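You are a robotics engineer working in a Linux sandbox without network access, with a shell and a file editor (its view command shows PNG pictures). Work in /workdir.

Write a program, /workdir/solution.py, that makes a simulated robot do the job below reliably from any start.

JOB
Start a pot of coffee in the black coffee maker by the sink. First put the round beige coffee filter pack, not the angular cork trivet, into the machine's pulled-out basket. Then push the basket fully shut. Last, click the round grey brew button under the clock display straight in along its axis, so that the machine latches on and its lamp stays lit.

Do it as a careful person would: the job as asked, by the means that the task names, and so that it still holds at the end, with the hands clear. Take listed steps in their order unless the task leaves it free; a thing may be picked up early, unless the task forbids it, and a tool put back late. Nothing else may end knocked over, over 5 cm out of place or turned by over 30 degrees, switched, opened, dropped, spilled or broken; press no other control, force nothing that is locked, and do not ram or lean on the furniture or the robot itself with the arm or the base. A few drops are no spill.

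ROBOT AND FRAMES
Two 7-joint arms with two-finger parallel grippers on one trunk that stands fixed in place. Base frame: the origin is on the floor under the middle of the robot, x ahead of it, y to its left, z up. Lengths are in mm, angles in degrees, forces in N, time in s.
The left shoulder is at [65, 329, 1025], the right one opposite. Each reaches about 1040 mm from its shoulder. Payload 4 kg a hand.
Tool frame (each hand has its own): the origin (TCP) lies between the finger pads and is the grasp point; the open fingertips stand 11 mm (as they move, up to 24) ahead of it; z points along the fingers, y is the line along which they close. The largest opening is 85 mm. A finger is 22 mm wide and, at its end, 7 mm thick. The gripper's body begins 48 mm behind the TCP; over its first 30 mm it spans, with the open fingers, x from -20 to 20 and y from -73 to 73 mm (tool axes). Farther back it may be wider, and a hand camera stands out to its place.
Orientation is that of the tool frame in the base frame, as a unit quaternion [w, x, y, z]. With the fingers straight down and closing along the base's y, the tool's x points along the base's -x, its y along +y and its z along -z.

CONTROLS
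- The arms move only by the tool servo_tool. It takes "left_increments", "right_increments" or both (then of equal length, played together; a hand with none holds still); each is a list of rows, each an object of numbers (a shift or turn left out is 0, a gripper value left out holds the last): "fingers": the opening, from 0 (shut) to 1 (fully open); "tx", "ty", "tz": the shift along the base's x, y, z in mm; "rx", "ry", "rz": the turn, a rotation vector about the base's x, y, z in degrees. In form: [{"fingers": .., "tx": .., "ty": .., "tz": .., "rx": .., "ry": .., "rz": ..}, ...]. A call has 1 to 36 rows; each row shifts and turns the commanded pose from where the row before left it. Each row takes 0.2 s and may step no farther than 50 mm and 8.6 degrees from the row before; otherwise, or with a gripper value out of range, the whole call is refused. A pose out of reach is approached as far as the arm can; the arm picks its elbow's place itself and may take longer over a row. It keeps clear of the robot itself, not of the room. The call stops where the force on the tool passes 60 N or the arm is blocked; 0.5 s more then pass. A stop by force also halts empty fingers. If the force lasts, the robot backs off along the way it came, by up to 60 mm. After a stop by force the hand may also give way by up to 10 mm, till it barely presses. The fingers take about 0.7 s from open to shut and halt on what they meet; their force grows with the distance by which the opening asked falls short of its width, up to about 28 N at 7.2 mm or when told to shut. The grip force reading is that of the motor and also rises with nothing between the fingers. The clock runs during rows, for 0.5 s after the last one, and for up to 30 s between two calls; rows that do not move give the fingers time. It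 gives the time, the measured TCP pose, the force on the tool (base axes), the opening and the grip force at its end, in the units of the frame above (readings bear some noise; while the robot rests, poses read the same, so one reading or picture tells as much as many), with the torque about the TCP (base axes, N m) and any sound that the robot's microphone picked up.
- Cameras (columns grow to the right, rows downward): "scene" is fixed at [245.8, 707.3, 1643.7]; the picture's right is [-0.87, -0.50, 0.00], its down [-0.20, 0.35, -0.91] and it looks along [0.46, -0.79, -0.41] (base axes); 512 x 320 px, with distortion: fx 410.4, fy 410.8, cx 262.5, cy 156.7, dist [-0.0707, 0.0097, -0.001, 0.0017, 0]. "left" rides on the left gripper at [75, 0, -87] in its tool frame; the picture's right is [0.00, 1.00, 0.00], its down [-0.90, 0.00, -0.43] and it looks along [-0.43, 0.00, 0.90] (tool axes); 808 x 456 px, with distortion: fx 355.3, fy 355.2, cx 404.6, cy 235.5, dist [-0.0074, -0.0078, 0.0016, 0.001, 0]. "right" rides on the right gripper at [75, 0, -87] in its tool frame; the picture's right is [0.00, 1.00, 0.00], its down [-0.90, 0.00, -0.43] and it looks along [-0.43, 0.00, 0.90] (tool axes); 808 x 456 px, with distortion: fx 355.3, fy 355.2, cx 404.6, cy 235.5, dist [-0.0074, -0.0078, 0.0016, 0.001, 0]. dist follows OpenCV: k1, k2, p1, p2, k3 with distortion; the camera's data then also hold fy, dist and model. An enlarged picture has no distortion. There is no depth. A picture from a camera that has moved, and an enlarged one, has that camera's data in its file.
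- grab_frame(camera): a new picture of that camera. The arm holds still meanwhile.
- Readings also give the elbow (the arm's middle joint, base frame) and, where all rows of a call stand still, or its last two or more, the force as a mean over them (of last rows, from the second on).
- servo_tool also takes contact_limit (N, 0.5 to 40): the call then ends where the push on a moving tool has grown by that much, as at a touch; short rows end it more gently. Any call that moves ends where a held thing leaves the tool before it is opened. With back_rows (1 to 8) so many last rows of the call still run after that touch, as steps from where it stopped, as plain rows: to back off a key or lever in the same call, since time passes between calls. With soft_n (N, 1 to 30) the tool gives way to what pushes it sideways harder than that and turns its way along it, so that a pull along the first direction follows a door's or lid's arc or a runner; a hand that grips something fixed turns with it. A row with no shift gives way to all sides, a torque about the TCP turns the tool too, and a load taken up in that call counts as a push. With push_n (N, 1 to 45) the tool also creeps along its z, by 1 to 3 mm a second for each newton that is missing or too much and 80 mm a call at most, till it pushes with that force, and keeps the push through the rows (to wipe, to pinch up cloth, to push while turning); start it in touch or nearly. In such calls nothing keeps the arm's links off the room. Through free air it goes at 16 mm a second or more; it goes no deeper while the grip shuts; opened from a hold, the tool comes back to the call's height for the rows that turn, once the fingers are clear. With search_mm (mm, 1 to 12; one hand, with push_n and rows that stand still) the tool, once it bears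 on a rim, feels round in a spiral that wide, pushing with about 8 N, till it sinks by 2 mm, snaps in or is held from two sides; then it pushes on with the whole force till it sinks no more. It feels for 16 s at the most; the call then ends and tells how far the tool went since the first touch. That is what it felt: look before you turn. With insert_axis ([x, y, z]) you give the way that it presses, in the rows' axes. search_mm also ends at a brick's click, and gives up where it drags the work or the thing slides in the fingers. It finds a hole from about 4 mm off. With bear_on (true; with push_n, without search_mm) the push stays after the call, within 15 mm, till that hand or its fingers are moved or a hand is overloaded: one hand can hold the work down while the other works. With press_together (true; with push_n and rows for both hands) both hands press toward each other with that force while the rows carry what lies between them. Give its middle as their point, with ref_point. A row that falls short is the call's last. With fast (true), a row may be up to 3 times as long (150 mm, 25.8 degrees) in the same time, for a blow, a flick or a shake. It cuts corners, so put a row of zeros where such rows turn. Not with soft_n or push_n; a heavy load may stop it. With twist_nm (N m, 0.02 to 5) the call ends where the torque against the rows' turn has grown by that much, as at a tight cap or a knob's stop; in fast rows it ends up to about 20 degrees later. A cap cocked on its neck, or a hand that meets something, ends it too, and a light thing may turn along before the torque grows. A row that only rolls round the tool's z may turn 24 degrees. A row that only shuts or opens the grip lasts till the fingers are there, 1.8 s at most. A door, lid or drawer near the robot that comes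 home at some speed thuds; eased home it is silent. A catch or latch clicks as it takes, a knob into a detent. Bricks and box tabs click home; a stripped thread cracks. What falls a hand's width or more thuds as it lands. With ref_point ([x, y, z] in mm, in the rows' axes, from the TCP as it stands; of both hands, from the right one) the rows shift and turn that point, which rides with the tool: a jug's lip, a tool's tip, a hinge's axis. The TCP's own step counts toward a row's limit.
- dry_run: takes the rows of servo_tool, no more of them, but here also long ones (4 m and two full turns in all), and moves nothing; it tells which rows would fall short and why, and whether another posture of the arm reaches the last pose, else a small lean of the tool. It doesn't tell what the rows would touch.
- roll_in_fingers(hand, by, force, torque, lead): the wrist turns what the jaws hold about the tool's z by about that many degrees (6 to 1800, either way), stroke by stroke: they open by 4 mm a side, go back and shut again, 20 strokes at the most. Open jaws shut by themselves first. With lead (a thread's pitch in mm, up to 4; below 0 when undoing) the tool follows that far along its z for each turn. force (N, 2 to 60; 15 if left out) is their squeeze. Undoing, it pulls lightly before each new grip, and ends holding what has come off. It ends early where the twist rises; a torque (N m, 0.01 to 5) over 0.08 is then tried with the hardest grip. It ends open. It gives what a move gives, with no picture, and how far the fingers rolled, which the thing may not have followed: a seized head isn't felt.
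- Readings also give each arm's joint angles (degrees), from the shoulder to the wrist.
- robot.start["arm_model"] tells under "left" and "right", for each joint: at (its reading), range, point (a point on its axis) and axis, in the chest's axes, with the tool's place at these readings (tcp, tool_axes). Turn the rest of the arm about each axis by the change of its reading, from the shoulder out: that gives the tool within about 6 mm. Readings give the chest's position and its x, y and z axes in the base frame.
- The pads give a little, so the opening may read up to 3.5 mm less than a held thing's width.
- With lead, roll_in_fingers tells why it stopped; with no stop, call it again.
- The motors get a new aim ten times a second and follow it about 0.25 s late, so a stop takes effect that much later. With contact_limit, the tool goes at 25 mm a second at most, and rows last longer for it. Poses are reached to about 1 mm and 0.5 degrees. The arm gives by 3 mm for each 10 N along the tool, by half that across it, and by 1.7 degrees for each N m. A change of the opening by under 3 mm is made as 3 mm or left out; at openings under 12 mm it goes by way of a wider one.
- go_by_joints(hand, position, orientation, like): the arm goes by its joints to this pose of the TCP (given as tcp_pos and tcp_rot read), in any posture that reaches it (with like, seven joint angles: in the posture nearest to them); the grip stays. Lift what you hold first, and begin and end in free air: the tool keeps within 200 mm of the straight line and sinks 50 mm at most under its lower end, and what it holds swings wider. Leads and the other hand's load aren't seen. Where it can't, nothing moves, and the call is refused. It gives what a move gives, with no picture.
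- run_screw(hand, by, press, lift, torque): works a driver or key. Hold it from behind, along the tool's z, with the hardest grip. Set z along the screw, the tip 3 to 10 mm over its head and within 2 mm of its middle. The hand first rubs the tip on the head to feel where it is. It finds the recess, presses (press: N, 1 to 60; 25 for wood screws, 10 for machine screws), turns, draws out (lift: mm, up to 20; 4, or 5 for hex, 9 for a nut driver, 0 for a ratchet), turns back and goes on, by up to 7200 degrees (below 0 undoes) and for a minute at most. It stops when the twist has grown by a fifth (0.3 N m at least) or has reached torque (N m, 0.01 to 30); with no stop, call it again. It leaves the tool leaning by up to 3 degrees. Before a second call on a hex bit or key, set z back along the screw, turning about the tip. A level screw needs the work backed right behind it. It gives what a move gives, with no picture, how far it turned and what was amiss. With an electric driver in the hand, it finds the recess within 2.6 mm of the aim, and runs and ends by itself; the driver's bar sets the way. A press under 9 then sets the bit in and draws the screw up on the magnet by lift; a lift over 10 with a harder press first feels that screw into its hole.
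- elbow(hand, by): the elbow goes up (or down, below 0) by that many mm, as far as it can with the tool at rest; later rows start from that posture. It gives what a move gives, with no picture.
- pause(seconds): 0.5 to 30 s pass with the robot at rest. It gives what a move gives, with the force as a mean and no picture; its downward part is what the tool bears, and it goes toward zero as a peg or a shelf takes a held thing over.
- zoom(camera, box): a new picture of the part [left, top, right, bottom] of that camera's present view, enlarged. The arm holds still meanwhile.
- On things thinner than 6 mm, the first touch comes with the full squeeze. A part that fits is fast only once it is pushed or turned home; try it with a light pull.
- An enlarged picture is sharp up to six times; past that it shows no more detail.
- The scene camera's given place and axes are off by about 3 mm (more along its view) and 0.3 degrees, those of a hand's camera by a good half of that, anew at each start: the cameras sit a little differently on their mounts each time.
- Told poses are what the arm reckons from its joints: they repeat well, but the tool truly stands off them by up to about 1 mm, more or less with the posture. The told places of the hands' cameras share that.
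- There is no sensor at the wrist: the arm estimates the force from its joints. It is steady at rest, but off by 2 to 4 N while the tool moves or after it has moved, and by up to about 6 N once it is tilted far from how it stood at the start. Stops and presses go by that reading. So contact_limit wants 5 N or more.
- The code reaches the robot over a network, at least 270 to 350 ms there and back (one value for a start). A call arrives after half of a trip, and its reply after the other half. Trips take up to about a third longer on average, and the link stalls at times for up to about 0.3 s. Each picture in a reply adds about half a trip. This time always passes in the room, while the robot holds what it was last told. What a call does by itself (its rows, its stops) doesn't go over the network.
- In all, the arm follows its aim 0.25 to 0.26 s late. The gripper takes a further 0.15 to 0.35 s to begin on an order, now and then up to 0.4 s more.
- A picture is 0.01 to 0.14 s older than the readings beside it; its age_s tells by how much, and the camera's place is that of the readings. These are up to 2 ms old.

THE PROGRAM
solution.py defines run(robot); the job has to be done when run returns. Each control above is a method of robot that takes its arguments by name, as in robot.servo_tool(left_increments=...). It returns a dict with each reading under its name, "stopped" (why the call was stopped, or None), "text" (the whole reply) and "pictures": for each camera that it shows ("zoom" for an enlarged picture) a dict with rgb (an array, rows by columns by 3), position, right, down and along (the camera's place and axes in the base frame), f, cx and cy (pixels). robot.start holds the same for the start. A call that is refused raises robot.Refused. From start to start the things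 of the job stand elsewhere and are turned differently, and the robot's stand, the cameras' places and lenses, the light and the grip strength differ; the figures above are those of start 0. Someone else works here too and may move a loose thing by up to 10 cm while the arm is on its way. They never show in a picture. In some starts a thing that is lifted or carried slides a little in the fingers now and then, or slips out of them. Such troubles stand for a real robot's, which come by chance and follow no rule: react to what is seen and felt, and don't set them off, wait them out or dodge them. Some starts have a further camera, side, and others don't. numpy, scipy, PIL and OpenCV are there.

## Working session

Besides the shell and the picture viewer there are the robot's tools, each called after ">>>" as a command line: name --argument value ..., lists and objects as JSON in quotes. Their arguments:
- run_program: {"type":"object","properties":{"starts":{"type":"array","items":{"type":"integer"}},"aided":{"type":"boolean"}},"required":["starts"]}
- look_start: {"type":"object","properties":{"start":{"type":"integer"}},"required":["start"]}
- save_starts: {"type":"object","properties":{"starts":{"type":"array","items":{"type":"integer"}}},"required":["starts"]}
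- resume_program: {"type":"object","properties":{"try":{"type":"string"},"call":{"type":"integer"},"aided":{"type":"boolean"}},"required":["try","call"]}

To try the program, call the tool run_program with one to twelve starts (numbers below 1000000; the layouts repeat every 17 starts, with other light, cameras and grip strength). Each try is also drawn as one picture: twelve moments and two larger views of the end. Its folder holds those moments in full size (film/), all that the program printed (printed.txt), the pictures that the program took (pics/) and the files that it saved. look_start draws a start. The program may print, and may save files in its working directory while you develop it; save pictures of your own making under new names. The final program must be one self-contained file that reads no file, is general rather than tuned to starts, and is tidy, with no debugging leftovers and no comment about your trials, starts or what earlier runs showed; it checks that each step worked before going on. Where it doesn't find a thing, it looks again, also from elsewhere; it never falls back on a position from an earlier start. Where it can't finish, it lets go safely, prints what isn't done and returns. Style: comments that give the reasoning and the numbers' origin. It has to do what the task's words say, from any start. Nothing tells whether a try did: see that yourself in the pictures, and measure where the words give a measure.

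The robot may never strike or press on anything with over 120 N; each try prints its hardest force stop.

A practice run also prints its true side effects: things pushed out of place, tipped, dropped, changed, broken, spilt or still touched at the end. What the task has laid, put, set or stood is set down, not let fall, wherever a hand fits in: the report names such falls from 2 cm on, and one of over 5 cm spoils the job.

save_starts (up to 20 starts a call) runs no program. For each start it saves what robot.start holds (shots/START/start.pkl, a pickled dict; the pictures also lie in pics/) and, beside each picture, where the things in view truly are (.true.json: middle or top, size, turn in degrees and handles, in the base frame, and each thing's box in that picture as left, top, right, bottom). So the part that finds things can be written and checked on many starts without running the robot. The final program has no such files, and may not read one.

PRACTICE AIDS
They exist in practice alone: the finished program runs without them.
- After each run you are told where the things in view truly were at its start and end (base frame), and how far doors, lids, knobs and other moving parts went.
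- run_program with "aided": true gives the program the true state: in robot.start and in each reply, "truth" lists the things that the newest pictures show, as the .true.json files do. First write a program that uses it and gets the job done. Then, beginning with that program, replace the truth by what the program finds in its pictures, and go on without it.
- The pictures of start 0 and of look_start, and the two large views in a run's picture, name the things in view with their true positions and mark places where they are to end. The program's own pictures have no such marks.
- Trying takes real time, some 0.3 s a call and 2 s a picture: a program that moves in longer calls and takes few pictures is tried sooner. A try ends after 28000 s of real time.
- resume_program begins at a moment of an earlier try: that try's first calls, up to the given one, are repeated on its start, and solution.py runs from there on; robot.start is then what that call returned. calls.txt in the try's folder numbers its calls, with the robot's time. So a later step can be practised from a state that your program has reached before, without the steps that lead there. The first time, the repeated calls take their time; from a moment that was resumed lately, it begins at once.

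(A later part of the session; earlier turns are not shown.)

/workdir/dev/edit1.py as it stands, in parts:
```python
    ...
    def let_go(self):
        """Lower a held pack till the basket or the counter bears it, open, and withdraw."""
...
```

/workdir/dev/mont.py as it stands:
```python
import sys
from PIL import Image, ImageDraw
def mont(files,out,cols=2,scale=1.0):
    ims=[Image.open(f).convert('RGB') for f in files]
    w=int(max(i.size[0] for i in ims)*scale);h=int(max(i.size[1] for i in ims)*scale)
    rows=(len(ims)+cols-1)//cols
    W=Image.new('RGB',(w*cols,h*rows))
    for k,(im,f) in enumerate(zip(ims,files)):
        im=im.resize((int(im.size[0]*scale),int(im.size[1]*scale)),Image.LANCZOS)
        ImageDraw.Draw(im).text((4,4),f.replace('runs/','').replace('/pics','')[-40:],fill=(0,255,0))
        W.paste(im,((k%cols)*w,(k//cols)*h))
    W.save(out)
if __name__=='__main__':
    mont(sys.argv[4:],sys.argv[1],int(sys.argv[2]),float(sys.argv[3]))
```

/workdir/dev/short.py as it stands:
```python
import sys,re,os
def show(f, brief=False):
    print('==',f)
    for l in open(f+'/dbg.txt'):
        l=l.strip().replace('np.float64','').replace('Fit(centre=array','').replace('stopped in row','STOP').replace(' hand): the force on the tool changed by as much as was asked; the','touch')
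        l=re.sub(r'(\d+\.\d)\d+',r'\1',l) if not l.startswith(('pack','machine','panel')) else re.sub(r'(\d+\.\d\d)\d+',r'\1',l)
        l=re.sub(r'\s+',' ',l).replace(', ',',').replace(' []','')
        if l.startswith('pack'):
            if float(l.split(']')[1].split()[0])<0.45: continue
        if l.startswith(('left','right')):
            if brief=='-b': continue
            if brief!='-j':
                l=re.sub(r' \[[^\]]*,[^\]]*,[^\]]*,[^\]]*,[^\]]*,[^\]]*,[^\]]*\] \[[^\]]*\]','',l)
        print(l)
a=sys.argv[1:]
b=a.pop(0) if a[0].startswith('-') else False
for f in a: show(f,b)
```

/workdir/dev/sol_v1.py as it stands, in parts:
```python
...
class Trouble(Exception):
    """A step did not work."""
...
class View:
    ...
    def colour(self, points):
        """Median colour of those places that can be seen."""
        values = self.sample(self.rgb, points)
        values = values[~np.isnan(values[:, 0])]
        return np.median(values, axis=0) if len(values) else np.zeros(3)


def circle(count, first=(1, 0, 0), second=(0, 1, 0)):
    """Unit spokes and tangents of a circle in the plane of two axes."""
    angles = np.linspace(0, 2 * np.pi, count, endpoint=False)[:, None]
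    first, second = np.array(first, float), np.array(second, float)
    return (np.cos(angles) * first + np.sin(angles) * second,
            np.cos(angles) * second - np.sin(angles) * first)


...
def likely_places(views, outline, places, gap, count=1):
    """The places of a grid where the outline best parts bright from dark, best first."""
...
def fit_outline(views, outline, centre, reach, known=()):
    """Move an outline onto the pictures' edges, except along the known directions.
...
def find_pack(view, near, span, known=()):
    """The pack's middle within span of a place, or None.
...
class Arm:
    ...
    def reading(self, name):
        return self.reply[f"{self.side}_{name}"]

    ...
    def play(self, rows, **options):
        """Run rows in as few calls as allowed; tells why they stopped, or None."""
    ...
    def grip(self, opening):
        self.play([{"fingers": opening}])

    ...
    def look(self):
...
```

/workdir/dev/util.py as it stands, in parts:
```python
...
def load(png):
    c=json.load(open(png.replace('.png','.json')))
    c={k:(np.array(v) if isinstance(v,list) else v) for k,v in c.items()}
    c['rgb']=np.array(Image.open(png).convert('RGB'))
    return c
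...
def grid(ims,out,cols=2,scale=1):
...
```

```bash
cd /workdir && python dev/short.py runs/009_start15 | uniq | sed -n 9,62p | cut -c1-150; echo; python dev/short.py runs/009_start3 | uniq | sed -n 18,34p | cut -c1-150; cat runs/009_start15/printed.txt; ls runs/009_start15/pics | grep png | tr '\n' ' '
```

```text
left 20.3 [ 633.2 183.4 1166.9] [-0.3,-1.2,0.7] 85.2 0.1
right 25.5 [ 373.8 -335.7 1128.9] [2.7,-0.5,0.3] 85.2 0.0
right 28.3 [ 557.4 -170.1 1098.2] [-2.2,2.1,2.1] 85.2 0.0
pack [ 831.7 -242.3 932.9] 0.85 1.0 206 176 130
pack [ 831.6 -242.3 933. ] 0.85 1.0 206 176 130
grasp [ 831.6 -242.3 932.9] 17.3 48
right 33.3 [ 764.8 -262.5 961.7] [-0.2,0.7,1.6] 85.2 0.0
pack [ 834.2 -242.4 930.5] 1.0 1.0 209 182 138
pack [ 779.7 -364.3 929.6] 0.48 0.29 54 47 38
right 37.8 [ 803.8 -252.7 943. ] [0.1,1.7,1.0] 85.2 0.1
pack [ 834.3 -242.2 930.6] 1.0 1.0 151 120 80
right 41.5 [ 834.3 -241.3 942.8] [-1.0,-0.9,1.2] 85.2 0.0
pack [ 834.9 -239.4 931.2] 1.0 0.62 177 155 116
right 46.1 [ 835.5 -241.6 935.5] [-1.5,2.1,3.0] 85.2 0.1 STOP 15 (righttouch
right 47.3 [ 835.2 -241. 936.5] [-1.2,1.9,3.6] 85.2 0.0
right 48.7 [ 835. -241. 938.6] [-1.2,1.0,4.8] 79.2 26.1
right 50.6 [ 835.5 -241.4 962.3] [-1.6,0.0,1.7] 76.8 22.9 ['heard: crack']
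pack [ 837.8 -238.6 949.1] 0.78 0.56 140 116 80
slide [ 2.2 2.7 -5.8]
right 55.2 [ 731.5 -152.9 963.5] [0.6,-1.2,2.7] 76.8 23.8
right 58.7 [ 731.3 -155. 1184.1] [0.5,0.6,1.0] 76.8 23.2
pack [ 739. -152.2 1160.6] 0.57 0.78 177 144 97
right 60.3 [ 722.5 -155.9 1184. ] [1.0,0.5,0.9] 76.8 23.3
right 63.8 [ 731.7 -153.3 963.1] [-0.6,1.1,2.3] 76.8 23.8
right 66.6 [ 731.8 -153.7 943.2] [0.7,1.6,2.7] 76.8 23.0
right 69.8 [ 732.2 -153. 940.9] [-0.1,1.7,3.2] 76.8 23.7 STOP 11 (righttouch
right 71.2 [ 732.2 -153.1 940.8] [0.0,1.7,2.6] 85.2 0.1
right 72.8 [ 732. -153.2 957.8] [-1.1,0.4,4.3] 85.2 0.1
right 73.9 [ 721.6 -153.6 957.3] [-1.2,0.4,2.4] 85.2 0.0
left 75.8 [ 741.3 110. 1168.7] [0.2,0.3,-0.3] 85.2 0.1
panel ([ 865.95,28.08,1167.27]),support=(1.0),seen=(1.0)) ([ 869.90,-135.54,1153.17]),support=(0.56),seen=(1.0)) 133.99
left 78.4 [ 631.5 183.6 1167.3] [-0.3,0.2,-0.3] 85.2 0.0
right 80.9 [ 561. -164.6 1099.1] [-1.8,0.5,1.8] 85.2 0.1
pack [ 742.2 -151.1 920. ] 0.75 1.0 210 179 131
grasp [ 742.2 -151.0 920.0 ] -6.6 45
right 85.0 [ 673.4 -143.1 948.4] [-1.0,1.7,2.7] 85.2 0.1
pack [ 737. -152. 926.7] 0.89 1.0 147 116 77
right 88.8 [ 705.5 -147.2 939.8] [-0.6,-0.8,3.8] 85.2 0.0
pack [ 735.4 -152.4 928.8] 0.75 0.96 147 120 81
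pack [ 743. -267.9 940.7] 0.46 0.69 47 40 32
right 92.5 [ 735.7 -153.4 941. ] [-1.1,0.6,3.9] 85.2 0.1
pack [ 735.3 -151.9 928.1] 0.68 0.61 191 166 125
right 95.9 [ 735.6 -153. 938.2] [-0.9,0.8,4.5] 85.2 0.1 STOP 10 (righttouch
right 97.2 [ 735.2 -153.5 939. ] [-0.6,0.4,2.6] 85.2 0.0
right 99.2 [ 735.4 -153.2 939.9] [-0.9,0.7,3.1] 75.6 17.6
right 101.1 [ 735.3 -153.3 964.3] [-1.3,1.2,2.6] 75.6 17.2
pack [ 735.8 -151. 951.5] 0.73 0.51 169 146 109
slide [ 0.4 2.3 -1.0]
right 103.2 [ 735. -147. 964.9] [0.9,1.2,1.6] 75.6 17.4
right 106.3 [ 734.8 -149.2 1183.5] [-1.4,1.1,0.9] 75.6 17.7
pack [ 740.1 -145.9 1160.9] 0.66 0.65 190 152 103
slide [ 5.3 3.3 -10.7]
right 109.7 [ 865.4 -138.5 1177.1] [-1.0,1.1,3.3] 75.6 17.7
right 113.8 [ 865.2 -138.2 1146.8] [-1.8,-1.2,1.1] 75.6 17.5

right 45.9 [ 648. -178.2 943.9] [-0.1,0.3,0.1] 85.3 0.0
pack [ 648.2 -179.5 931.5] 0.93 0.61 198 168 126
right 50.1 [ 647.8 -178.4 937.8] [-0.4,1.0,1.4] 85.3 0.2 STOP 14 (righttouch
right 51.5 [ 647.5 -178.5 939.3] [0.2,1.6,-0.7] 85.3 0.0
right 53.5 [ 647.2 -178.2 940. ] [0.4,1.7,-0.7] 79.1 12.4
right 55.6 [ 647.7 -178.4 965. ] [2.0,1.0,-1.9] 78.8 12.5
pack [ 649.1 -180.3 953. ] 0.92 0.56 177 150 113
slide [ 1.3 -1.9 -3.4]
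right 58.2 [ 698.9 -186.9 964.2] [-1.5,1.2,-0.8] 78.8 12.0
right 61.5 [ 698.4 -186.7 1186.6] [0.1,0.8,-1.5] 78.8 12.4
pack [ 699.8 -184.9 1162.8] 0.55 0.68 195 162 118
right 63.3 [ 688.9 -188.5 1186.5] [1.2,1.6,-1.5] 78.8 11.6
right 67.0 [ 698.9 -185.7 965.9] [0.2,2.3,-2.9] 78.8 12.0
right 70.1 [ 699.4 -185.6 946.1] [-1.0,1.6,2.7] 78.8 12.2
right 72.8 [ 699.7 -185.4 944.3] [-2.3,1.3,0.6] 78.8 12.2 STOP 9 (righttouch
right 74.2 [ 699. -186.2 944.2] [-1.5,1.0,-0.4] 85.3 0.0
right 75.5 [ 698.7 -186.4 959.7] [-0.6,3.0,-0.2] 85.3 0.1
Trying again: the pack is not held squarely.
The pack is in the basket, the basket is shut and the lamp is lit.
000_left.png 000_right.png 000_scene.png 000_side.png 004_left.png 007_left.png 009_left.png 012_left.png 017_right.png 020_right.png 022_right.png 025_right.png 031_right.png 035_right.png 047_left.png 051_right.png 054_right.png 056_right.png 059_right.png 065_right.png 069_right.png 079_right.png 089_left.png 097_left.png 100_left.png 
```

```bash
cd /workdir && P=runs/009_start15/pics; Q=runs/009_start3/pics; ls $Q | grep png | tr '\n' ' '; python dev/mont.py dev/m.png 2 0.9 $P/025_right.png $P/031_right.png $P/035_right.png $P/056_right.png $Q/031_right.png $Q/035_right.png; grep -h "crack" runs/*/dbg.txt runs/*/printed.txt | cut -c1-100
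```

```text
000_left.png 000_right.png 000_scene.png 004_left.png 007_left.png 009_left.png 012_left.png 017_right.png 020_right.png 022_right.png 025_right.png 032_right.png 036_right.png 048_left.png 052_right.png 054_right.png 057_right.png 059_right.png 065_right.png 069_right.png 080_right.png 089_left.png 097_left.png 099_left.png right 50.6 [ 835.5 -241.4  962.3] [-1.6, 0.0, 1.7] 76.8 22.9 [-4.9, 45.5, -15.1, 70.3, 1.6, 24.4, 14Traceback (most recent call last):
  File "/workdir/dev/mont.py", line 14, in <module>
    mont(sys.argv[4:],sys.argv[1],int(sys.argv[2]),float(sys.argv[3]))
    ~~~~^^^^^^^^^^^^^^^^^^^^^^^^^^^^^^^^^^^^^^^^^^^^^^^^^^^^^^^^^^^^^^
  File "/workdir/dev/mont.py", line 4, in mont
    ims=[Image.open(f).convert('RGB') for f in files]
         ~~~~~~~~~~^^^
    fp = builtins.open(filename, "rb")
FileNotFoundError: [Errno 2] No such file or directory: 'runs/009_start3/pics/031_right.png'
```

View /workdir/dev/m.png

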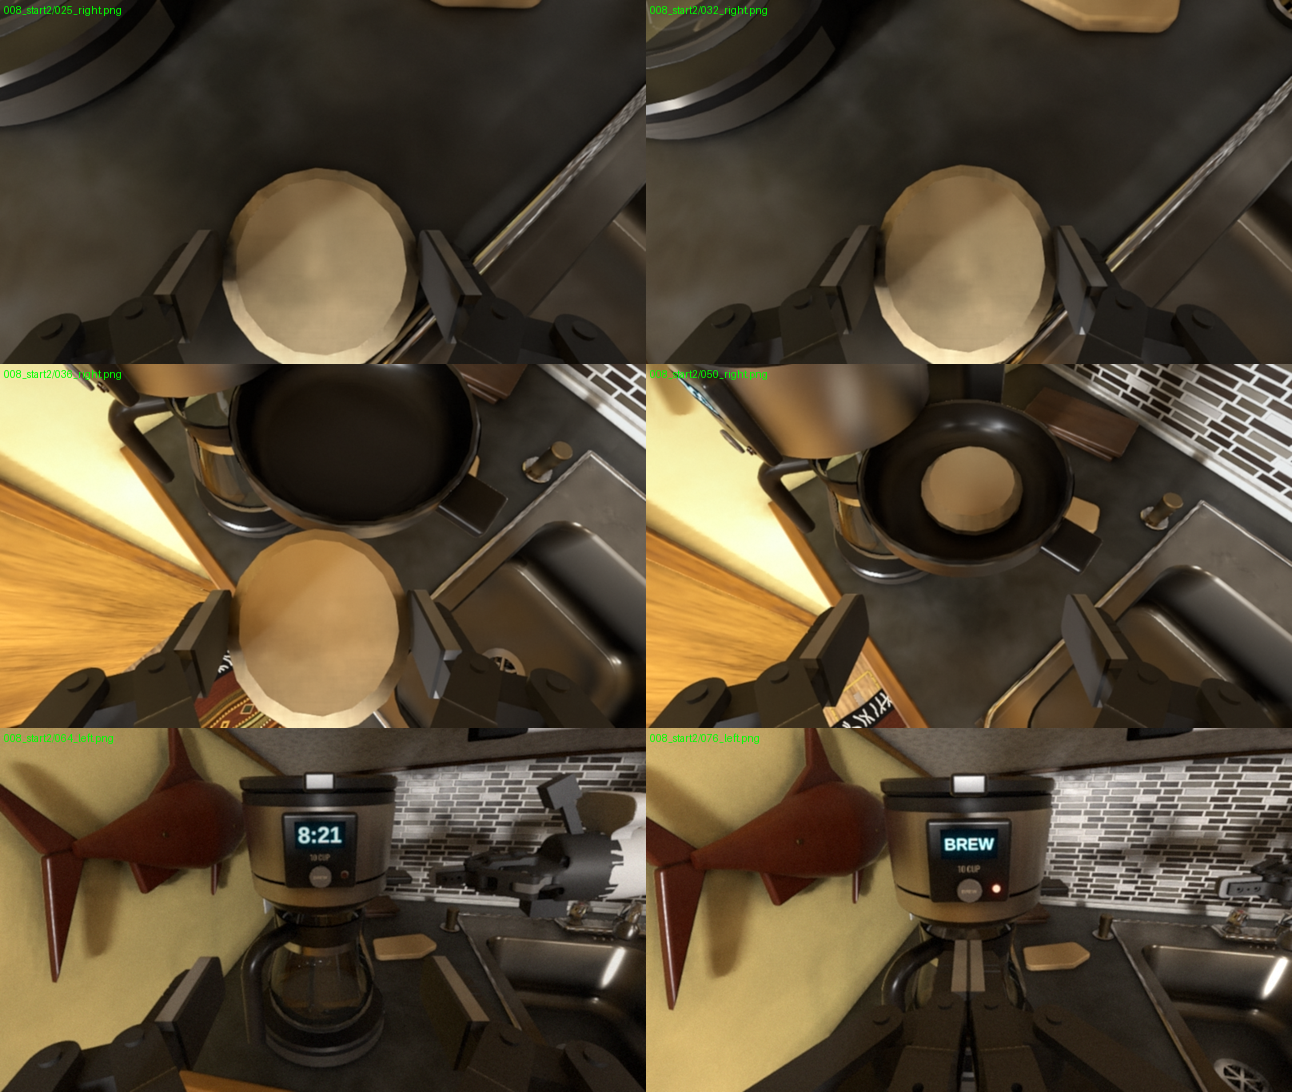

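```bash
cd /workdir && P=runs/009_start15/pics; Q=runs/009_start3/pics; python dev/mont.py dev/m.png 2 0.8 $P/025_right.png $P/031_right.png $P/035_right.png $P/056_right.png $Q/032_right.png $Q/036_right.png; for r in runs/00[789]_start*; do f=$r/dbg.txt; [ -f $f ] || f=$r/printed.txt; echo -n "$r: "; grep -E "^(DBG )? ?right" $f | sed -E 's/.*\] \[[^]]*\] ([0-9.]+) ([0-9.]+) \[.*/\1\/\2/' | awk -F/ '$1>60 && $1<84 {printf "%s ", $0; if(++n==4) exit}'; echo; done
```

```text
runs/007_start0: 81.9/23.7 80.1/23.5 79.5/23.5 79.5/23.2 
runs/007_start10: 81.1/29.9 81.1/29.7 81.1/29.0 81.1/29.2 
runs/007_start5: 82.1/23.3 82.1/23.2 80.7/20.4 80.7/20.4 
runs/008_start1: 78.8/15.9 78.8/12.7 78.8/12.4 78.8/13.0 
runs/008_start2: 78.0/35.5 77.5/34.0 77.5/33.9 77.5/34.4 
runs/008_start3: 79.7/15.9 78.3/13.3 78.3/13.5 78.3/14.3 
runs/008_start4: 80.8/30.5 80.5/28.5 80.5/28.0 80.5/28.1 
runs/008_start6: 82.1/25.2 81.5/24.4 81.5/24.9 81.5/25.0 
runs/008_start7: 81.3/34.1 81.3/34.4 81.3/33.7 81.3/33.9 
runs/009_start11: 78.4/30.1 78.4/25.9 78.4/25.8 78.4/25.9 
runs/009_start12: 79.2/24.1 79.2/24.3 79.2/23.9 79.2/23.9 
runs/009_start13: 79.6/17.4 79.6/17.8 79.6/18.0 79.2/17.9 
runs/009_start14: 78.3/21.1 78.3/21.2 78.3/20.9 78.3/20.6 
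runs/009_start15: 79.2/26.1 76.8/22.9 76.8/23.8 76.8/23.2 
runs/009_start16: 78.8/29.4 78.8/28.7 78.8/29.8 78.8/29.1 
runs/009_start3: 79.1/12.4 78.8/12.5 78.8/12.0 78.8/12.4 
runs/009_start8: 76.6/31.1 76.9/25.4 76.9/25.6 76.9/25.6 
runs/009_start9: 78.0/30.0 78.0/23.5 78.0/23.4 77.6/21.2 
```

View /workdir/dev/m.png

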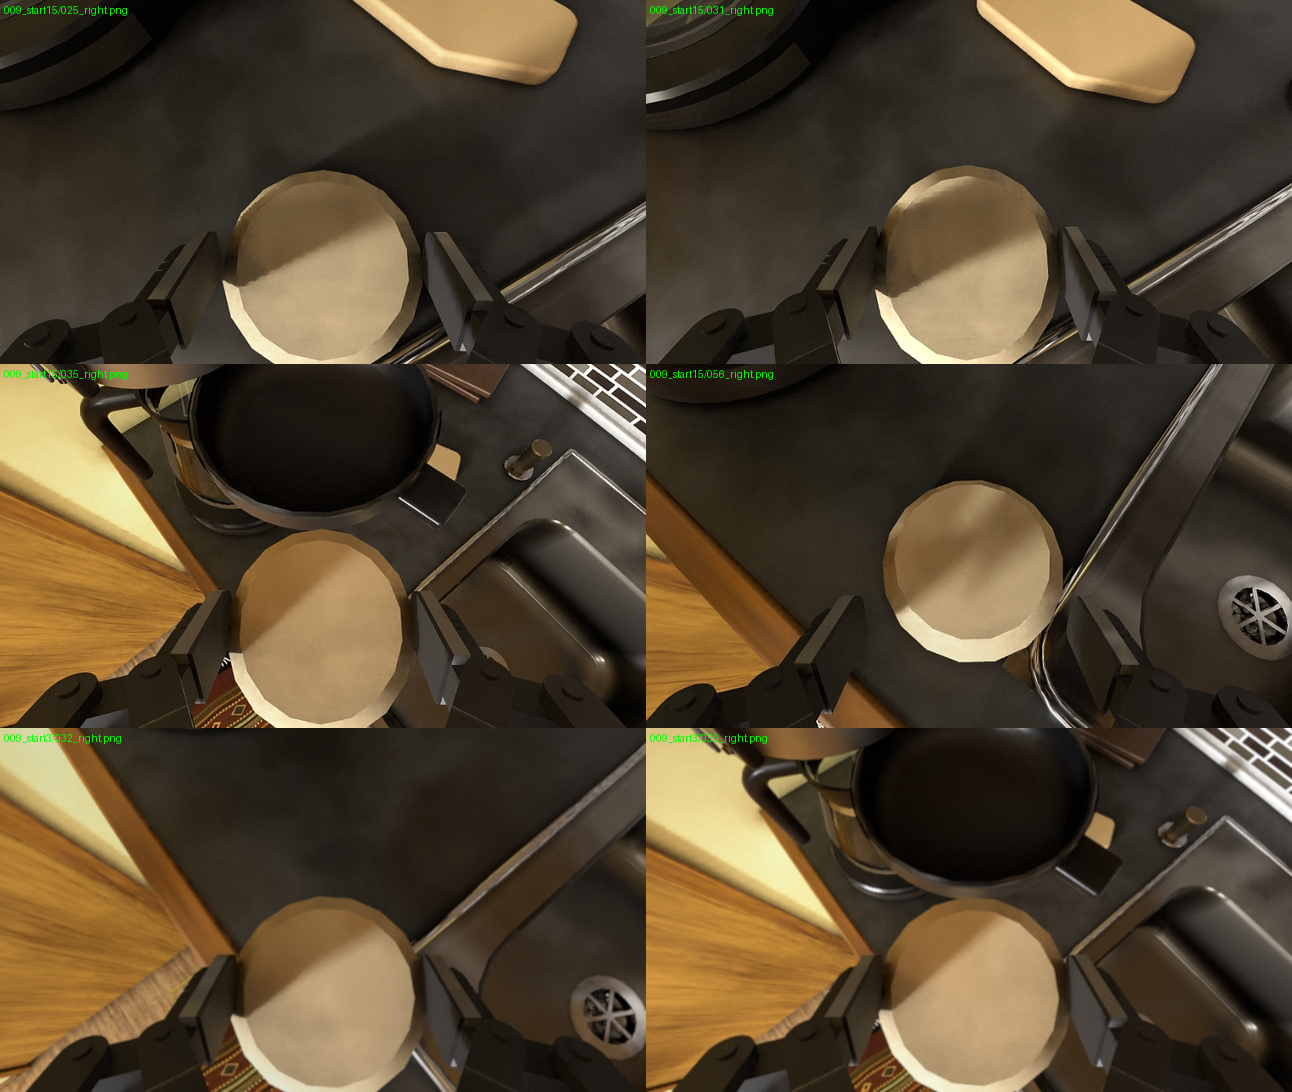

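```bash
cd /workdir && cp solution.py dev/sol_v2.py && sed -n 17,24p runs/009_start15/calls.txt && cat > solution.py <<'E'
def run(robot):
    def g(mm, n=1):
        r = robot.servo_tool(right_increments=[{"fingers": mm / 85}] * n)
        print(mm, r["t"], r["right_gripper_width"], r["right_gripper_force"], r["right_force"], [l for l in r["text"].split("\n") if "heard" in l])
    for mm in (82, 81, 80, 79, 78, 77, 76, 75, 74, 73, 72):
        g(mm); g(mm, 4); g(85)
E
```

```text
17 38.2 s grab_frame
18 41.5 s servo_tool
19 41.9 s grab_frame
20 46.1 s servo_tool
21 47.3 s servo_tool
22 48.7 s servo_tool
23 50.6 s servo_tool
24 51.0 s grab_frame
```

>>> resume_program --try "runs/009_start15" --call 21

```text
start 15: the program ran to its end; ended at 105 s after 33 calls; force stops 0; side effects: none; picture: runs/010_start15/film.png
truly, at the start (base frame, mm): coffee filter pack middle [835.0, -244.0, 930.0], turned -76.0 degrees; inside of the coffee filter basket top [869.0, -138.0, 1124.0], turned -123.0 degrees; coffee filter basket middle [865.0, -144.0, 1131.0], slid to 140.0 (shut 0.0, open 140.0); brew button middle [868.0, 30.0, 1169.0], slid to -0.0 (shut 0.0, open 3.0); toilet door middle [608.0, 615.0, 896.0], turned to 0.0 degrees (shut 0.0, open 100.0)
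truly, at the end (base frame, mm): coffee filter pack middle [842.0, -239.0, 930.0], turned -73.0 degrees; inside of the coffee filter basket top [869.0, -138.0, 1124.0], turned -123.0 degrees; coffee filter basket middle [865.0, -144.0, 1131.0], slid to 140.0 (shut 0.0, open 140.0); brew button middle [868.0, 30.0, 1169.0], slid to -0.0 (shut 0.0, open 3.0); cork trivet middle [1002.0, -267.0, 926.0], turned -110.0 degrees; coffee maker middle [973.0, -38.0, 1078.0], turned -123.0 degrees; coffee carafe middle [937.0, 6.0, 1029.0], turned -73.0 degrees; top sink drawer middle [926.0, -89.0, 716.0], slid to 0.0 (shut 0.0, open 352.0); coffee maker cord middle [1193.0, -124.0, 927.0]; coffee maker lid middle [943.0, -21.0, 1243.0], turned to 0.0 degrees (shut 0.0, open 130.0); teak pot stand middle [1212.0, -322.0, 936.0], turned -118.0 degrees; teak pot stand middle [1216.0, -318.0, 925.0], turned -123.0 degrees; tap spout middle [744.0, -624.0, 1002.0], turned to 0.0 degrees (shut 0.0, open 80.0); hot tap middle [832.0, -667.0, 969.0], turned to 0.0 degrees (shut 0.0, open 120.0)
truly, parts that move: coffee filter basket slides from 0 (shut) to 140 (open) mm: 140 at the start, 140 to 140 on the way, 140 at the end; brew button slides from 0 (shut) to 3 (open) mm: -0 at the start, -0 to -0 on the way, -0 at the end; toilet door turns from 0 (shut) to 100 (open) degrees: 0 at the start, 0 to 0 on the way, 0 at the end; coffee maker lid turns from 0 (shut) to 130 (open) degrees: 0 at the start, 0 to 0 on the way, 0 at the end; top sink drawer slides from 0 (shut) to 352 (open) mm: 0 at the start, 0 to 0 on the way, 0 at the end; tap spout turns from 0 (shut) to 80 (open) degrees: 0 at the start, 0 to 0 on the way, 0 at the end; hot tap turns from 0 (shut) to 120 (open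) degrees: 0 at the start, 0 to 0 on the way, 0 at the end
82 48.8 83.6 3.6 [-1.4, 1.8, 4.0] []
82 50.5 83.6 3.7 [-1.3, 1.7, 4.5] []
85 51.5 83.6 3.1 [-1.3, 1.9, 4.6] []
81 52.8 83.2 8.3 [-1.6, 1.6, 4.1] []
81 54.4 83.2 8.1 [-1.3, 1.5, 4.2] []
85 56.0 85.2 0.0 [-1.3, 1.8, 3.5] []
80 57.4 82.8 9.8 [-1.8, 1.5, 5.5] []
80 59.0 82.8 10.3 [-1.0, 1.6, 6.1] []
85 60.6 85.2 0.2 [-0.9, 1.5, 3.0] []
79 62.7 82.8 13.0 [0.2, 1.3, 4.4] []
79 64.3 82.8 12.6 [0.2, 1.4, 4.8] []
85 65.9 85.2 0.0 [0.6, 2.4, 3.2] []
78 68.2 82.4 18.3 [0.5, 2.0, 5.8] []
78 69.8 82.4 17.6 [0.8, 2.2, 6.1] []
85 72.0 85.2 0.2 [0.5, 2.3, 1.6] []
77 74.2 81.6 19.4 [0.4, 2.5, 3.2] []
77 75.9 81.6 19.4 [0.4, 2.1, 3.6] []
85 77.4 85.2 0.0 [-0.2, 1.6, 1.1] []
76 80.2 80.8 20.6 [0.1, 1.5, 3.5] []
76 81.8 80.8 20.5 [0.2, 1.4, 3.6] []
85 83.9 85.2 0.1 [-0.9, 1.7, 0.2] []
75 86.5 80.0 22.7 [-0.7, 1.3, 2.9] []
75 88.2 80.0 22.6 [-0.4, 1.9, 4.3] []
85 89.7 85.2 0.0 [-1.0, -0.1, 2.1] []
74 91.9 79.6 23.2 [-0.7, 0.1, 4.3] []
74 93.5 79.6 23.7 [-2.6, 0.1, 5.4] []
85 94.8 85.2 0.0 [-1.3, 1.0, 2.2] []
73 96.4 78.0 27.9 [-0.8, 1.6, 3.8] []
73 98.2 78.4 22.4 [-0.5, 1.7, 4.8] []
85 99.6 85.2 0.1 [0.4, 1.9, 2.1] []
72 102.0 78.0 23.3 [1.3, 2.2, 4.7] []
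72 103.7 78.0 23.2 [-0.6, 2.1, 6.2] []
85 105.2 85.2 0.0 [0.5, 1.0, 3.1] []
```

```bash
cd /workdir && cp dev/sol_v2.py solution.py && cat > dev/ed.py <<'E'
class Ed:
    def __init__(s,f='solution.py'): s.f=f; s.s=open(f).read()
    def rep(s,a,b):
        assert s.s.count(a)==1,(s.s.count(a),a)
        s.s=s.s.replace(a,b)
    def between(s,a,b,new):
        i=s.s.index(a); j=s.s.index(b,i); s.s=s.s[:i]+new+s.s[j:]
    def save(s): open(s.f,'w').write(s.s)
E
python - <<'E'
import sys; sys.path.insert(0,'dev')
from ed import Ed
e=Ed()
e.between('def find_pack(','class Machine:','''def find_pack(view, near, span, drops=(0,)):
    """The pack's middle within span of a place, or of those lower by the drops, or None.

    The trivet has the same colour, but its straight sides fit half a circle at best.
    """
    spokes, _ = circle(12)
    top = np.vstack([r * spokes for r in (10, 20, 28)]) + PACK_HEIGHT / 2 * UP
    best = None
    for drop in drops:
        places = grid(near - drop * UP, (span, span, 0), 4.0)
        for place in likely_places([view], pack_outline, places, 5.0, 5):
            fit = fit_outline([view], pack_outline, place, 7.0)
            red, green, blue = view.colour(fit.centre + top)
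            beige = red > 70 and red > 0.95 * green and green > 0.95 * blue and blue > 0.3 * red
            dbg("pack", np.round(fit.centre, 1), round(fit.support, 2), round(fit.seen, 2), int(red), int(green), int(blue))
            if (beige and fit.support > 0.62 and fit.seen > 0.4 and abs(fit.centre[2] - place[2]) < 30
                    and (best is None or fit.support > best.support)):
                best = fit
    return None if best is None else best.centre


''')
e.between('    def holding(self):','    def let_go(self):','''    def squeeze(self):
        """Grip the pack lightly: it weighs well under 1 N, and it crumples from about 18 N.

        It is 80 to 84 mm across as it lies, and the force grows by some 3 N with each mm
        that is asked for less. The jaws take no step under 3 mm, so each one starts from open.
        """
        for opening in np.arange(81.0, 71.0, -1.5):
            self.right.play([{"fingers": 1.0}, {"fingers": float(opening / JAWS)}])
            if self.right.grip_force > 7:
                return
        raise Trouble("the fingers missed the pack")

    def holding(self):
        return self.right.width > 70 and self.right.grip_force > 2

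    def slide(self, gripped):
        """Where the held pack is from the TCP, with its height counted from that at the grip.

        Shade on its chamfer falsifies the height by a few mm, but in both looks alike.
        """
        right = self.right
        origin = right.position + gripped * UP
        pack = find_pack(right.look(), origin, 16, (0, 8, 16)) if self.holding() else None
        if pack is None:
            raise Trouble("the pack is not held squarely")
        dbg("slide", pack - origin)
        return pack - origin

''')
e.rep('''        # 8 mm under the pack's width gives the full squeeze.
        right.grip(0.84)
        if not self.holding():
            raise Trouble("the fingers missed the pack")
''','''        self.squeeze()
''')
e.rep('''        return self.reading("gripper_width")
''','''        return self.reading("gripper_width")

    @property
    def grip_force(self):
        return self.reading("gripper_force")
''')
e.rep('SHUT_TIP = 24.0 ','JAWS = 85.0\nSHUT_TIP = 24.0 ')
e.rep('(self.width / 85)','(self.width / JAWS)')
e.rep('right.position + 1.5 * UP','right.position + 2 * UP')
e.rep('''        if right.width < 84.5:
            right.grip(1.0)
''','''        right.grip(1.0)
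''')
e.save()
E
python -c "import solution"
```

```text
(no output)
```

>>> run_program --starts '[15,3,2,8]'

```text
start 15: the program ran to its end; ended at 145 s after 63 calls; force stops 0; side effects: none; picture: runs/011_start15/film.png
truly, at the start (base frame, mm): coffee filter pack middle [835.0, -244.0, 930.0], turned -76.0 degrees; inside of the coffee filter basket top [869.0, -138.0, 1124.0], turned -123.0 degrees; coffee filter basket middle [865.0, -144.0, 1131.0], slid to 140.0 (shut 0.0, open 140.0); brew button middle [868.0, 30.0, 1169.0], slid to -0.0 (shut 0.0, open 3.0); toilet door middle [608.0, 615.0, 896.0], turned to 0.0 degrees (shut 0.0, open 100.0)
truly, at the end (base frame, mm): coffee filter pack middle [942.0, -24.0, 1133.0], turned -77.0 degrees; coffee filter basket middle [941.0, -27.0, 1131.0], slid to 0.0 (shut 0.0, open 140.0); brew button middle [868.0, 30.0, 1169.0], slid to -0.0 (shut 0.0, open 3.0); cork trivet middle [1002.0, -267.0, 926.0], turned -110.0 degrees; coffee maker lid middle [943.0, -21.0, 1243.0], turned to 0.0 degrees (shut 0.0, open 130.0); coffee maker middle [973.0, -38.0, 1078.0], turned -123.0 degrees; coffee carafe middle [937.0, 6.0, 1029.0], turned -73.0 degrees; tap spout middle [744.0, -624.0, 1002.0], turned to 0.0 degrees (shut 0.0, open 80.0); hot tap middle [832.0, -667.0, 969.0], turned to 0.0 degrees (shut 0.0, open 120.0)
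truly, parts that move: coffee filter basket slides from 0 (shut) to 140 (open) mm: 140 at the start, -0 to 140 on the way, 0 at the end; brew button slides from 0 (shut) to 3 (open) mm: -0 at the start, -0 to 2.4 on the way, -0 at the end; toilet door turns from 0 (shut) to 100 (open) degrees: 0 at the start, 0 to 0 on the way, 0 at the end; coffee maker lid turns from 0 (shut) to 130 (open) degrees: 0 at the start, 0 to 0 on the way, 0 at the end; top sink drawer slides from 0 (shut) to 352 (open) mm: 0 at the start, 0 to 0 on the way, 0 at the end; tap spout turns from 0 (shut) to 80 (open) degrees: 0 at the start, 0 to 0 on the way, 0 at the end; hot tap turns from 0 (shut) to 120 (open) degrees: 0 at the start, 0 to 0 on the way, 0 at the end
Trying again: the pack is no longer where it was.
The pack is in the basket, the basket is shut and the lamp is lit.

start 3: the program ran to its end; ended at 132 s after 57 calls; force stops 0; side effects: none; picture: runs/011_start3/film.png
truly, at the start (base frame, mm): coffee filter pack middle [647.0, -176.0, 933.0], turned -133.0 degrees; coffee filter basket middle [829.0, -179.0, 1131.0], slid to 140.0 (shut 0.0, open 140.0); toilet door middle [573.0, 580.0, 896.0], turned to 0.0 degrees (shut 0.0, open 100.0); tap spout middle [708.0, -660.0, 1002.0], turned to 0.0 degrees (shut 0.0, open 80.0)
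truly, at the end (base frame, mm): coffee filter pack middle [908.0, -52.0, 1133.0], turned -138.0 degrees; coffee filter basket middle [906.0, -62.0, 1131.0], slid to 0.0 (shut 0.0, open 140.0); brew button middle [832.0, -5.0, 1169.0], slid to -0.0 (shut 0.0, open 3.0); cork trivet middle [966.0, -302.0, 926.0], turned -110.0 degrees; coffee maker lid middle [907.0, -56.0, 1243.0], turned to 0.0 degrees (shut 0.0, open 130.0); coffee maker middle [938.0, -74.0, 1078.0], turned -123.0 degrees; coffee carafe middle [902.0, -29.0, 1029.0], turned -73.0 degrees; tap spout middle [708.0, -660.0, 1002.0], turned to 0.0 degrees (shut 0.0, open 80.0); hot tap middle [797.0, -702.0, 969.0], turned to 0.0 degrees (shut 0.0, open 120.0)
truly, parts that move: coffee filter basket slides from 0 (shut) to 140 (open) mm: 140 at the start, -0 to 140 on the way, 0 at the end; toilet door turns from 0 (shut) to 100 (open) degrees: 0 at the start, 0 to 0 on the way, 0 at the end; tap spout turns from 0 (shut) to 80 (open) degrees: 0 at the start, 0 to 0 on the way, 0 at the end; brew button slides from 0 (shut) to 3 (open) mm: -0 at the start, -0 to 1 on the way, -0 at the end; coffee maker lid turns from 0 (shut) to 130 (open) degrees: 0 at the start, 0 to 0 on the way, 0 at the end; top sink drawer slides from 0 (shut) to 352 (open) mm: 0 at the start, 0 to 0 on the way, 0 at the end; hot tap turns from 0 (shut) to 120 (open) degrees: 0 at the start, 0 to 0 on the way, 0 at the end
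The pack is in the basket, the basket is shut and the lamp is lit.

start 2: the program ran to its end; ended at 127 s after 53 calls; force stops 0; side effects: none; picture: runs/011_start2/film.png
truly, at the start (base frame, mm): coffee filter pack middle [763.0, -175.0, 930.0], turned 136.0 degrees; inside of the coffee filter basket top [834.0, -102.0, 1124.0], turned -123.0 degrees; coffee filter basket middle [829.0, -109.0, 1131.0], slid to 140.0 (shut 0.0, open 140.0); brew button middle [832.0, 66.0, 1169.0], slid to -0.0 (shut 0.0, open 3.0); tap spout middle [708.0, -589.0, 1002.0], turned to 0.0 degrees (shut 0.0, open 80.0); toilet door middle [573.0, 651.0, 896.0], turned to 0.0 degrees (shut 0.0, open 100.0); hot tap middle [797.0, -631.0, 969.0], turned to 0.0 degrees (shut 0.0, open 120.0)
truly, at the end (base frame, mm): coffee filter pack middle [913.0, 11.0, 1133.0], turned 139.0 degrees; coffee filter basket middle [906.0, 9.0, 1131.0], slid to 0.0 (shut 0.0, open 140.0); brew button middle [832.0, 66.0, 1169.0], slid to -0.0 (shut 0.0, open 3.0); cork trivet middle [966.0, -232.0, 926.0], turned -110.0 degrees; coffee maker lid middle [907.0, 15.0, 1243.0], turned to 0.0 degrees (shut 0.0, open 130.0); coffee maker middle [938.0, -3.0, 1078.0], turned -123.0 degrees; coffee carafe middle [902.0, 42.0, 1029.0], turned -73.0 degrees; tap spout middle [708.0, -589.0, 1002.0], turned to 0.0 degrees (shut 0.0, open 80.0); hot tap middle [797.0, -631.0, 969.0], turned to 0.0 degrees (shut 0.0, open 120.0)
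truly, parts that move: coffee filter basket slides from 0 (shut) to 140 (open) mm: 140 at the start, -0 to 140 on the way, 0 at the end; brew button slides from 0 (shut) to 3 (open) mm: -0 at the start, -0 to 2.3 on the way, -0 at the end; tap spout turns from 0 (shut) to 80 (open) degrees: 0 at the start, 0 to 0 on the way, 0 at the end; toilet door turns from 0 (shut) to 100 (open) degrees: 0 at the start, 0 to 0 on the way, 0 at the end; hot tap turns from 0 (shut) to 120 (open) degrees: 0 at the start, 0 to 0 on the way, 0 at the end; coffee maker lid turns from 0 (shut) to 130 (open) degrees: 0 at the start, 0 to 0 on the way, 0 at the end; top sink drawer slides from 0 (shut) to 352 (open) mm: 0 at the start, 0 to 0 on the way, 0 at the end
The pack is in the basket, the basket is shut and the lamp is lit.

start 8: the program ran to its end; ended at 120 s after 54 calls; force stops 0; side effects: none; picture: runs/011_start8/film.png
truly, at the start (base frame, mm): coffee filter pack middle [740.0, -127.0, 930.0], turned 179.0 degrees; inside of the coffee filter basket top [834.0, -102.0, 1124.0], turned -123.0 degrees; coffee filter basket middle [829.0, -109.0, 1131.0], slid to 140.0 (shut 0.0, open 140.0); tap spout middle [708.0, -589.0, 1002.0], turned to 0.0 degrees (shut 0.0, open 80.0); toilet door middle [573.0, 651.0, 896.0], turned to 0.0 degrees (shut 0.0, open 100.0); hot tap middle [797.0, -631.0, 969.0], turned to 0.0 degrees (shut 0.0, open 120.0)
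truly, at the end (base frame, mm): coffee filter pack middle [910.0, 18.0, 1133.0], turned -180.0 degrees; coffee filter basket middle [906.0, 9.0, 1131.0], slid to 0.0 (shut 0.0, open 140.0); brew button middle [832.0, 66.0, 1169.0], slid to -0.0 (shut 0.0, open 3.0); coffee maker lid middle [907.0, 15.0, 1243.0], turned to 0.0 degrees (shut 0.0, open 130.0); cork trivet middle [966.0, -232.0, 926.0], turned -110.0 degrees; coffee maker middle [938.0, -3.0, 1078.0], turned -123.0 degrees; coffee carafe middle [902.0, 42.0, 1029.0], turned -73.0 degrees; tap spout middle [708.0, -589.0, 1002.0], turned to 0.0 degrees (shut 0.0, open 80.0); hot tap middle [797.0, -631.0, 969.0], turned to 0.0 degrees (shut 0.0, open 120.0)
truly, parts that move: coffee filter basket slides from 0 (shut) to 140 (open) mm: 140 at the start, -0 to 140 on the way, 0 at the end; tap spout turns from 0 (shut) to 80 (open) degrees: 0 at the start, 0 to 0 on the way, 0 at the end; toilet door turns from 0 (shut) to 100 (open) degrees: 0 at the start, 0 to 0 on the way, 0 at the end; hot tap turns from 0 (shut) to 120 (open) degrees: 0 at the start, 0 to 0 on the way, 0 at the end; brew button slides from 0 (shut) to 3 (open) mm: -0 at the start, -0 to 2.3 on the way, -0 at the end; coffee maker lid turns from 0 (shut) to 130 (open) degrees: 0 at the start, 0 to 0 on the way, 0 at the end; top sink drawer slides from 0 (shut) to 352 (open) mm: 0 at the start, 0 to 0 on the way, 0 at the end
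The pack is in the basket, the basket is shut and the lamp is lit.
```

```bash
cd /workdir && cat > dev/sum.py <<'E'
import sys,re,glob
# one line per run: grips, slides, placing, push, press, lamp, sounds
for pat in sys.argv[1:]:
  for r in sorted(glob.glob(pat),key=lambda r:(r.split('_')[0],int(r.split('start')[1]))):
    out=[];last=None
    for l in open(r+'/dbg.txt'):
        l=l.strip()
        m=re.match(r'right [\d.]+ \[[^\]]*\] \[[^\]]*\] ([\d.]+) ([\d.]+)',l)
        if m:
            w,f=map(float,m.groups())
            if 60<w<84.6 and f>0.8 and (last is None or abs(f-last[1])>1.5 or abs(w-last[0])>0.6): out.append(f'{w}/{f:.0f}N'); last=(w,f)
        h=re.search(r'heard: ([^\'"]*)',l)
        if h: out.append('<'+h.group(1)+'>')
        if 'left the tool' in l: out.append('LEFT@'+re.search(r'\[[^\]]*\]',l).group(0))
        if l.startswith(('slide','in basket','push','press','lamp')):
            out.append(re.sub(r'\s+',' ',re.sub(r'(-?\d+\.?\d*(e-?\d+)?)',lambda m:'%.0f'%float(m.group(1)),l)).replace('[ ','[').replace(' ]',']'))
        if l.startswith('panel'): out.append('open %.1f'%float(l.split()[-1]))
        if l.startswith('grasp'): out.append('| g%.0f/%s'%(float(l.split()[-2]),l.split()[-1]))
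        if l.startswith('machine'): out.append('h%.1f'%float(l.split()[-2]))
    print(r[5:],' '.join(out))
E
python dev/sum.py 'runs/011*'; python dev/short.py runs/011_start3 | tail -12 | cut -c1-140
```

```text
011_start2 h-32.7 | g6/48 82.3/8N slide [2 3 -1] slide [1 2 1] in basket [-0 1 -1] push -2 open -0.1 <click> press 1 lamp 244 209
011_start3 h-33.0 | g6/48 80.5/2N 79.9/6N 79.7/8N slide [1 -3 -1] slide [1 -3 -1] 79.1/7N in basket [-2 -1 1] push -3 open 0.0 press 2 lamp 221 215
011_start8 h-33.3 | g6/48 81.8/2N 81.2/8N slide [2 -0 -1] slide [2 0 -1] in basket [-1 -1 -4] push -4 open -0.6 <click> press 2 lamp 254 237
011_start15 h-33.8 | g17/48 open 139.8 | g17/48 83.2/6N 82.8/9N LEFT@[ 906.7 -296.3  937.9] 82.4/13N slide [4 3 -2] slide [4 2 -1] 82.0/9N in basket [-2 -0 3] push 2 open -0.8 <click> press 2 lamp 242 223
right 107.6 [ 818.6 -183. 1142.5] [-0.4,2.8,0.3] 0.0 16.2
left 109.5 [ 705.6 77.5 1170.2] [-1.3,0.9,1.7] 85.3 0.0
panel ([ 829.95,-3.39,1170.32]),support=(1.0),seen=(1.0)) ([ 908.78,-54.59,1154.70]),support=(0.77),seen=(1.0)) 0.04
right 112.1 [ 738.3 -307.5 1142.2] [0.5,1.6,1.4] 0.0 15.1
left 114.3 [ 783.7 26.5 1170. ] [-1.8,-0.3,0.3] 0.0 17.0
left 117.0 [ 804.5 12.7 1169.9] [-1.4,-2.9,2.8] 0.0 17.1
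left 122.2 [ 811.6 8.3 1170.3] [-2.0,2.1,1.9] 0.0 10.9 STOP 22 (lefttouch
press 2.2
left 124.1 [ 793.8 20.1 1169.9] [0.0,1.1,0.9] 0.0 17.1
left 125.6 [ 729. 62.2 1170.2] [-0.2,-1.0,0.5] 0.0 17.4
lamp 221.3 215.0
left 132.0 [ 594.8 148.9 1170.9] [0.6,-0.4,2.6] 0.0 16.7
```

```bash
cd /workdir && python - <<'E'
import glob,sys
sys.path.insert(0,'dev')
from util import *
ims=[]
for r in ('runs/011_start3','runs/009_start3'):
    fs=sorted(glob.glob(r+'/pics/*_left.png'))
    for f in fs[-2:]:
        ims.append(cv2.resize(load(f)['rgb'][90:250,320:490],None,fx=2.2,fy=2.2,interpolation=cv2.INTER_CUBIC))
grid(ims,'dev/m.png',4)
E
tail -8 runs/011_start3/calls.txt; python dev/sum.py 'runs/009*'
```

```text
50 117.0 s servo_tool
51 122.2 s servo_tool
52 124.1 s servo_tool
53 125.6 s servo_tool
54 126.0 s grab_frame
55 129.1 s pause
56 129.4 s grab_frame
57 132.0 s servo_tool
009_start3 h-32.7 | g6/48 79.1/12N slide [1 -2 -3] open 136.2 | g-6/48 81.5/19N slide [2 -3 -0] slide [2 -3 -2] in basket [-1 0 0] push -3 open 0.5 <click> press 4 lamp 239 232
009_start8 h-33.3 | g6/48 76.6/31N 76.9/25N slide [3 -0 -4] slide [3 -0 -4] in basket [9 -0 -12] push -3 open -0.9 <click> press 3 lamp 242 225
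009_start9 h-33.0 | g6/48 78.0/30N 78.0/24N slide [4 -1 -5] 77.6/21N slide [2 -1 -4] 76.4/18N in basket [7 -1 -7] push -1 open -0.1 <click> press 4 lamp 255 241
009_start11 h-33.4 | g6/48 78.4/30N 78.4/26N slide [2 -0 -3] slide [2 -1 -3] in basket [7 1 -5] push -3 open -0.7 <click> press 1 lamp 230 214
009_start12 h-32.8 | g6/45 79.2/24N slide [1 1 -1] slide [0 1 -1] in basket [-1 -0 1] push -2 open 0.1 <click> press 2 lamp 254 226
009_start13 h-32.9 | g6/48 open 139.2 | g-6/48 79.6/17N slide [1 2 -1] slide [1 1 -2] in basket [-0 -0 -7] push -1 open 0.6 <click> press 2 lamp 255 226
009_start14 h-32.3 | g7/48 78.3/21N slide [1 0 -1] slide [1 1 -1] in basket [-1 -0 1] push -1 open 0.7 <click> press 3 lamp 252 232
009_start15 h-33.7 | g17/48 79.2/26N 76.8/23N <crack> slide [2 3 -6] open 134.0 | g-7/45 75.6/18N slide [0 2 -1] slide [5 3 -11] in basket [5 -1 -6] push 2 open -0.5 <click> press 2 lamp 255 237
009_start16 h-32.3 | g7/48 78.8/29N slide [1 3 -2] slide [1 3 -1] in basket [-0 -0 2] push -3 open 0.5 <click> press 3 lamp 255 240
```

View /workdir/dev/m.png

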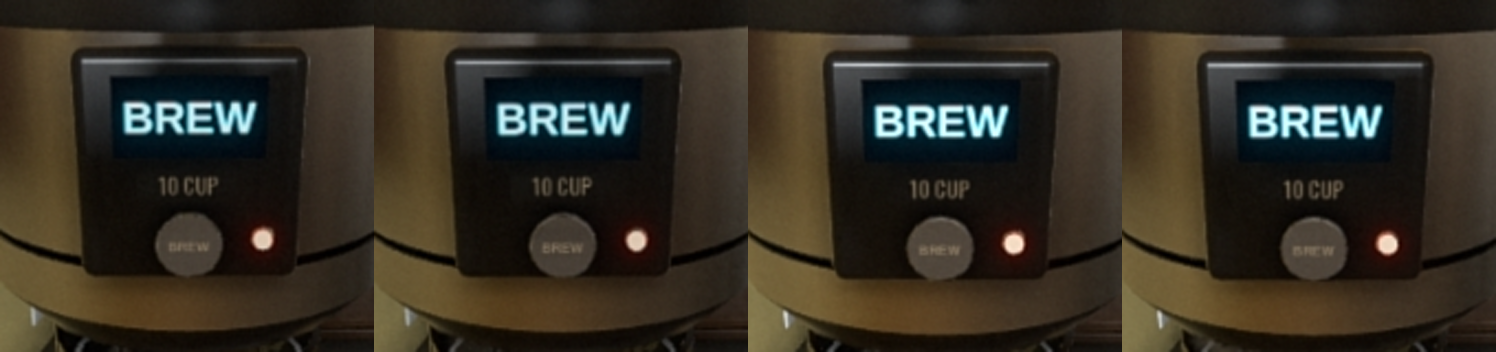

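```bash
cd /workdir && cp solution.py dev/sol_v3.py && cat > solution.py <<'E'
import numpy as np
def run(robot):
    d=np.array([np.cos(np.radians(-33)),np.sin(np.radians(-33)),0])
    p0=np.array(robot.start["left_tcp_pos"]); f0=np.array(robot.start["left_force"])@d
    for i in range(16):
        r=robot.servo_tool(left_increments=[{"tx":d[0]*0.5,"ty":d[1]*0.5}]*2)
        f=np.array(r["left_force"])@d-f0
        t=""
        if i>4:
            g=robot.grab_frame(camera="left")
            t=[(o["name"],{k:v for k,v in o.items() if k in("slid","slide","middle","top","position","joint","at")}) for o in g["truth"] if "button" in o["name"] or o["name"]=="coffee maker"] if isinstance(g["truth"],list) else list(g["truth"])
            if i==5: print([o for o in g["truth"] if "button" in o["name"]] if isinstance(g["truth"],list) else "")
        print(i+1,round((np.array(r["left_tcp_pos"])-p0)@d,1),round(f,1),r["left_gripper_force"],[l for l in r["text"].split("\n") if "heard" in l],t)
        if f<-13: break
    robot.servo_tool(left_increments=[{"tx":-d[0]*5,"ty":-d[1]*5}]*6)
E
```

```text
(no output)
```

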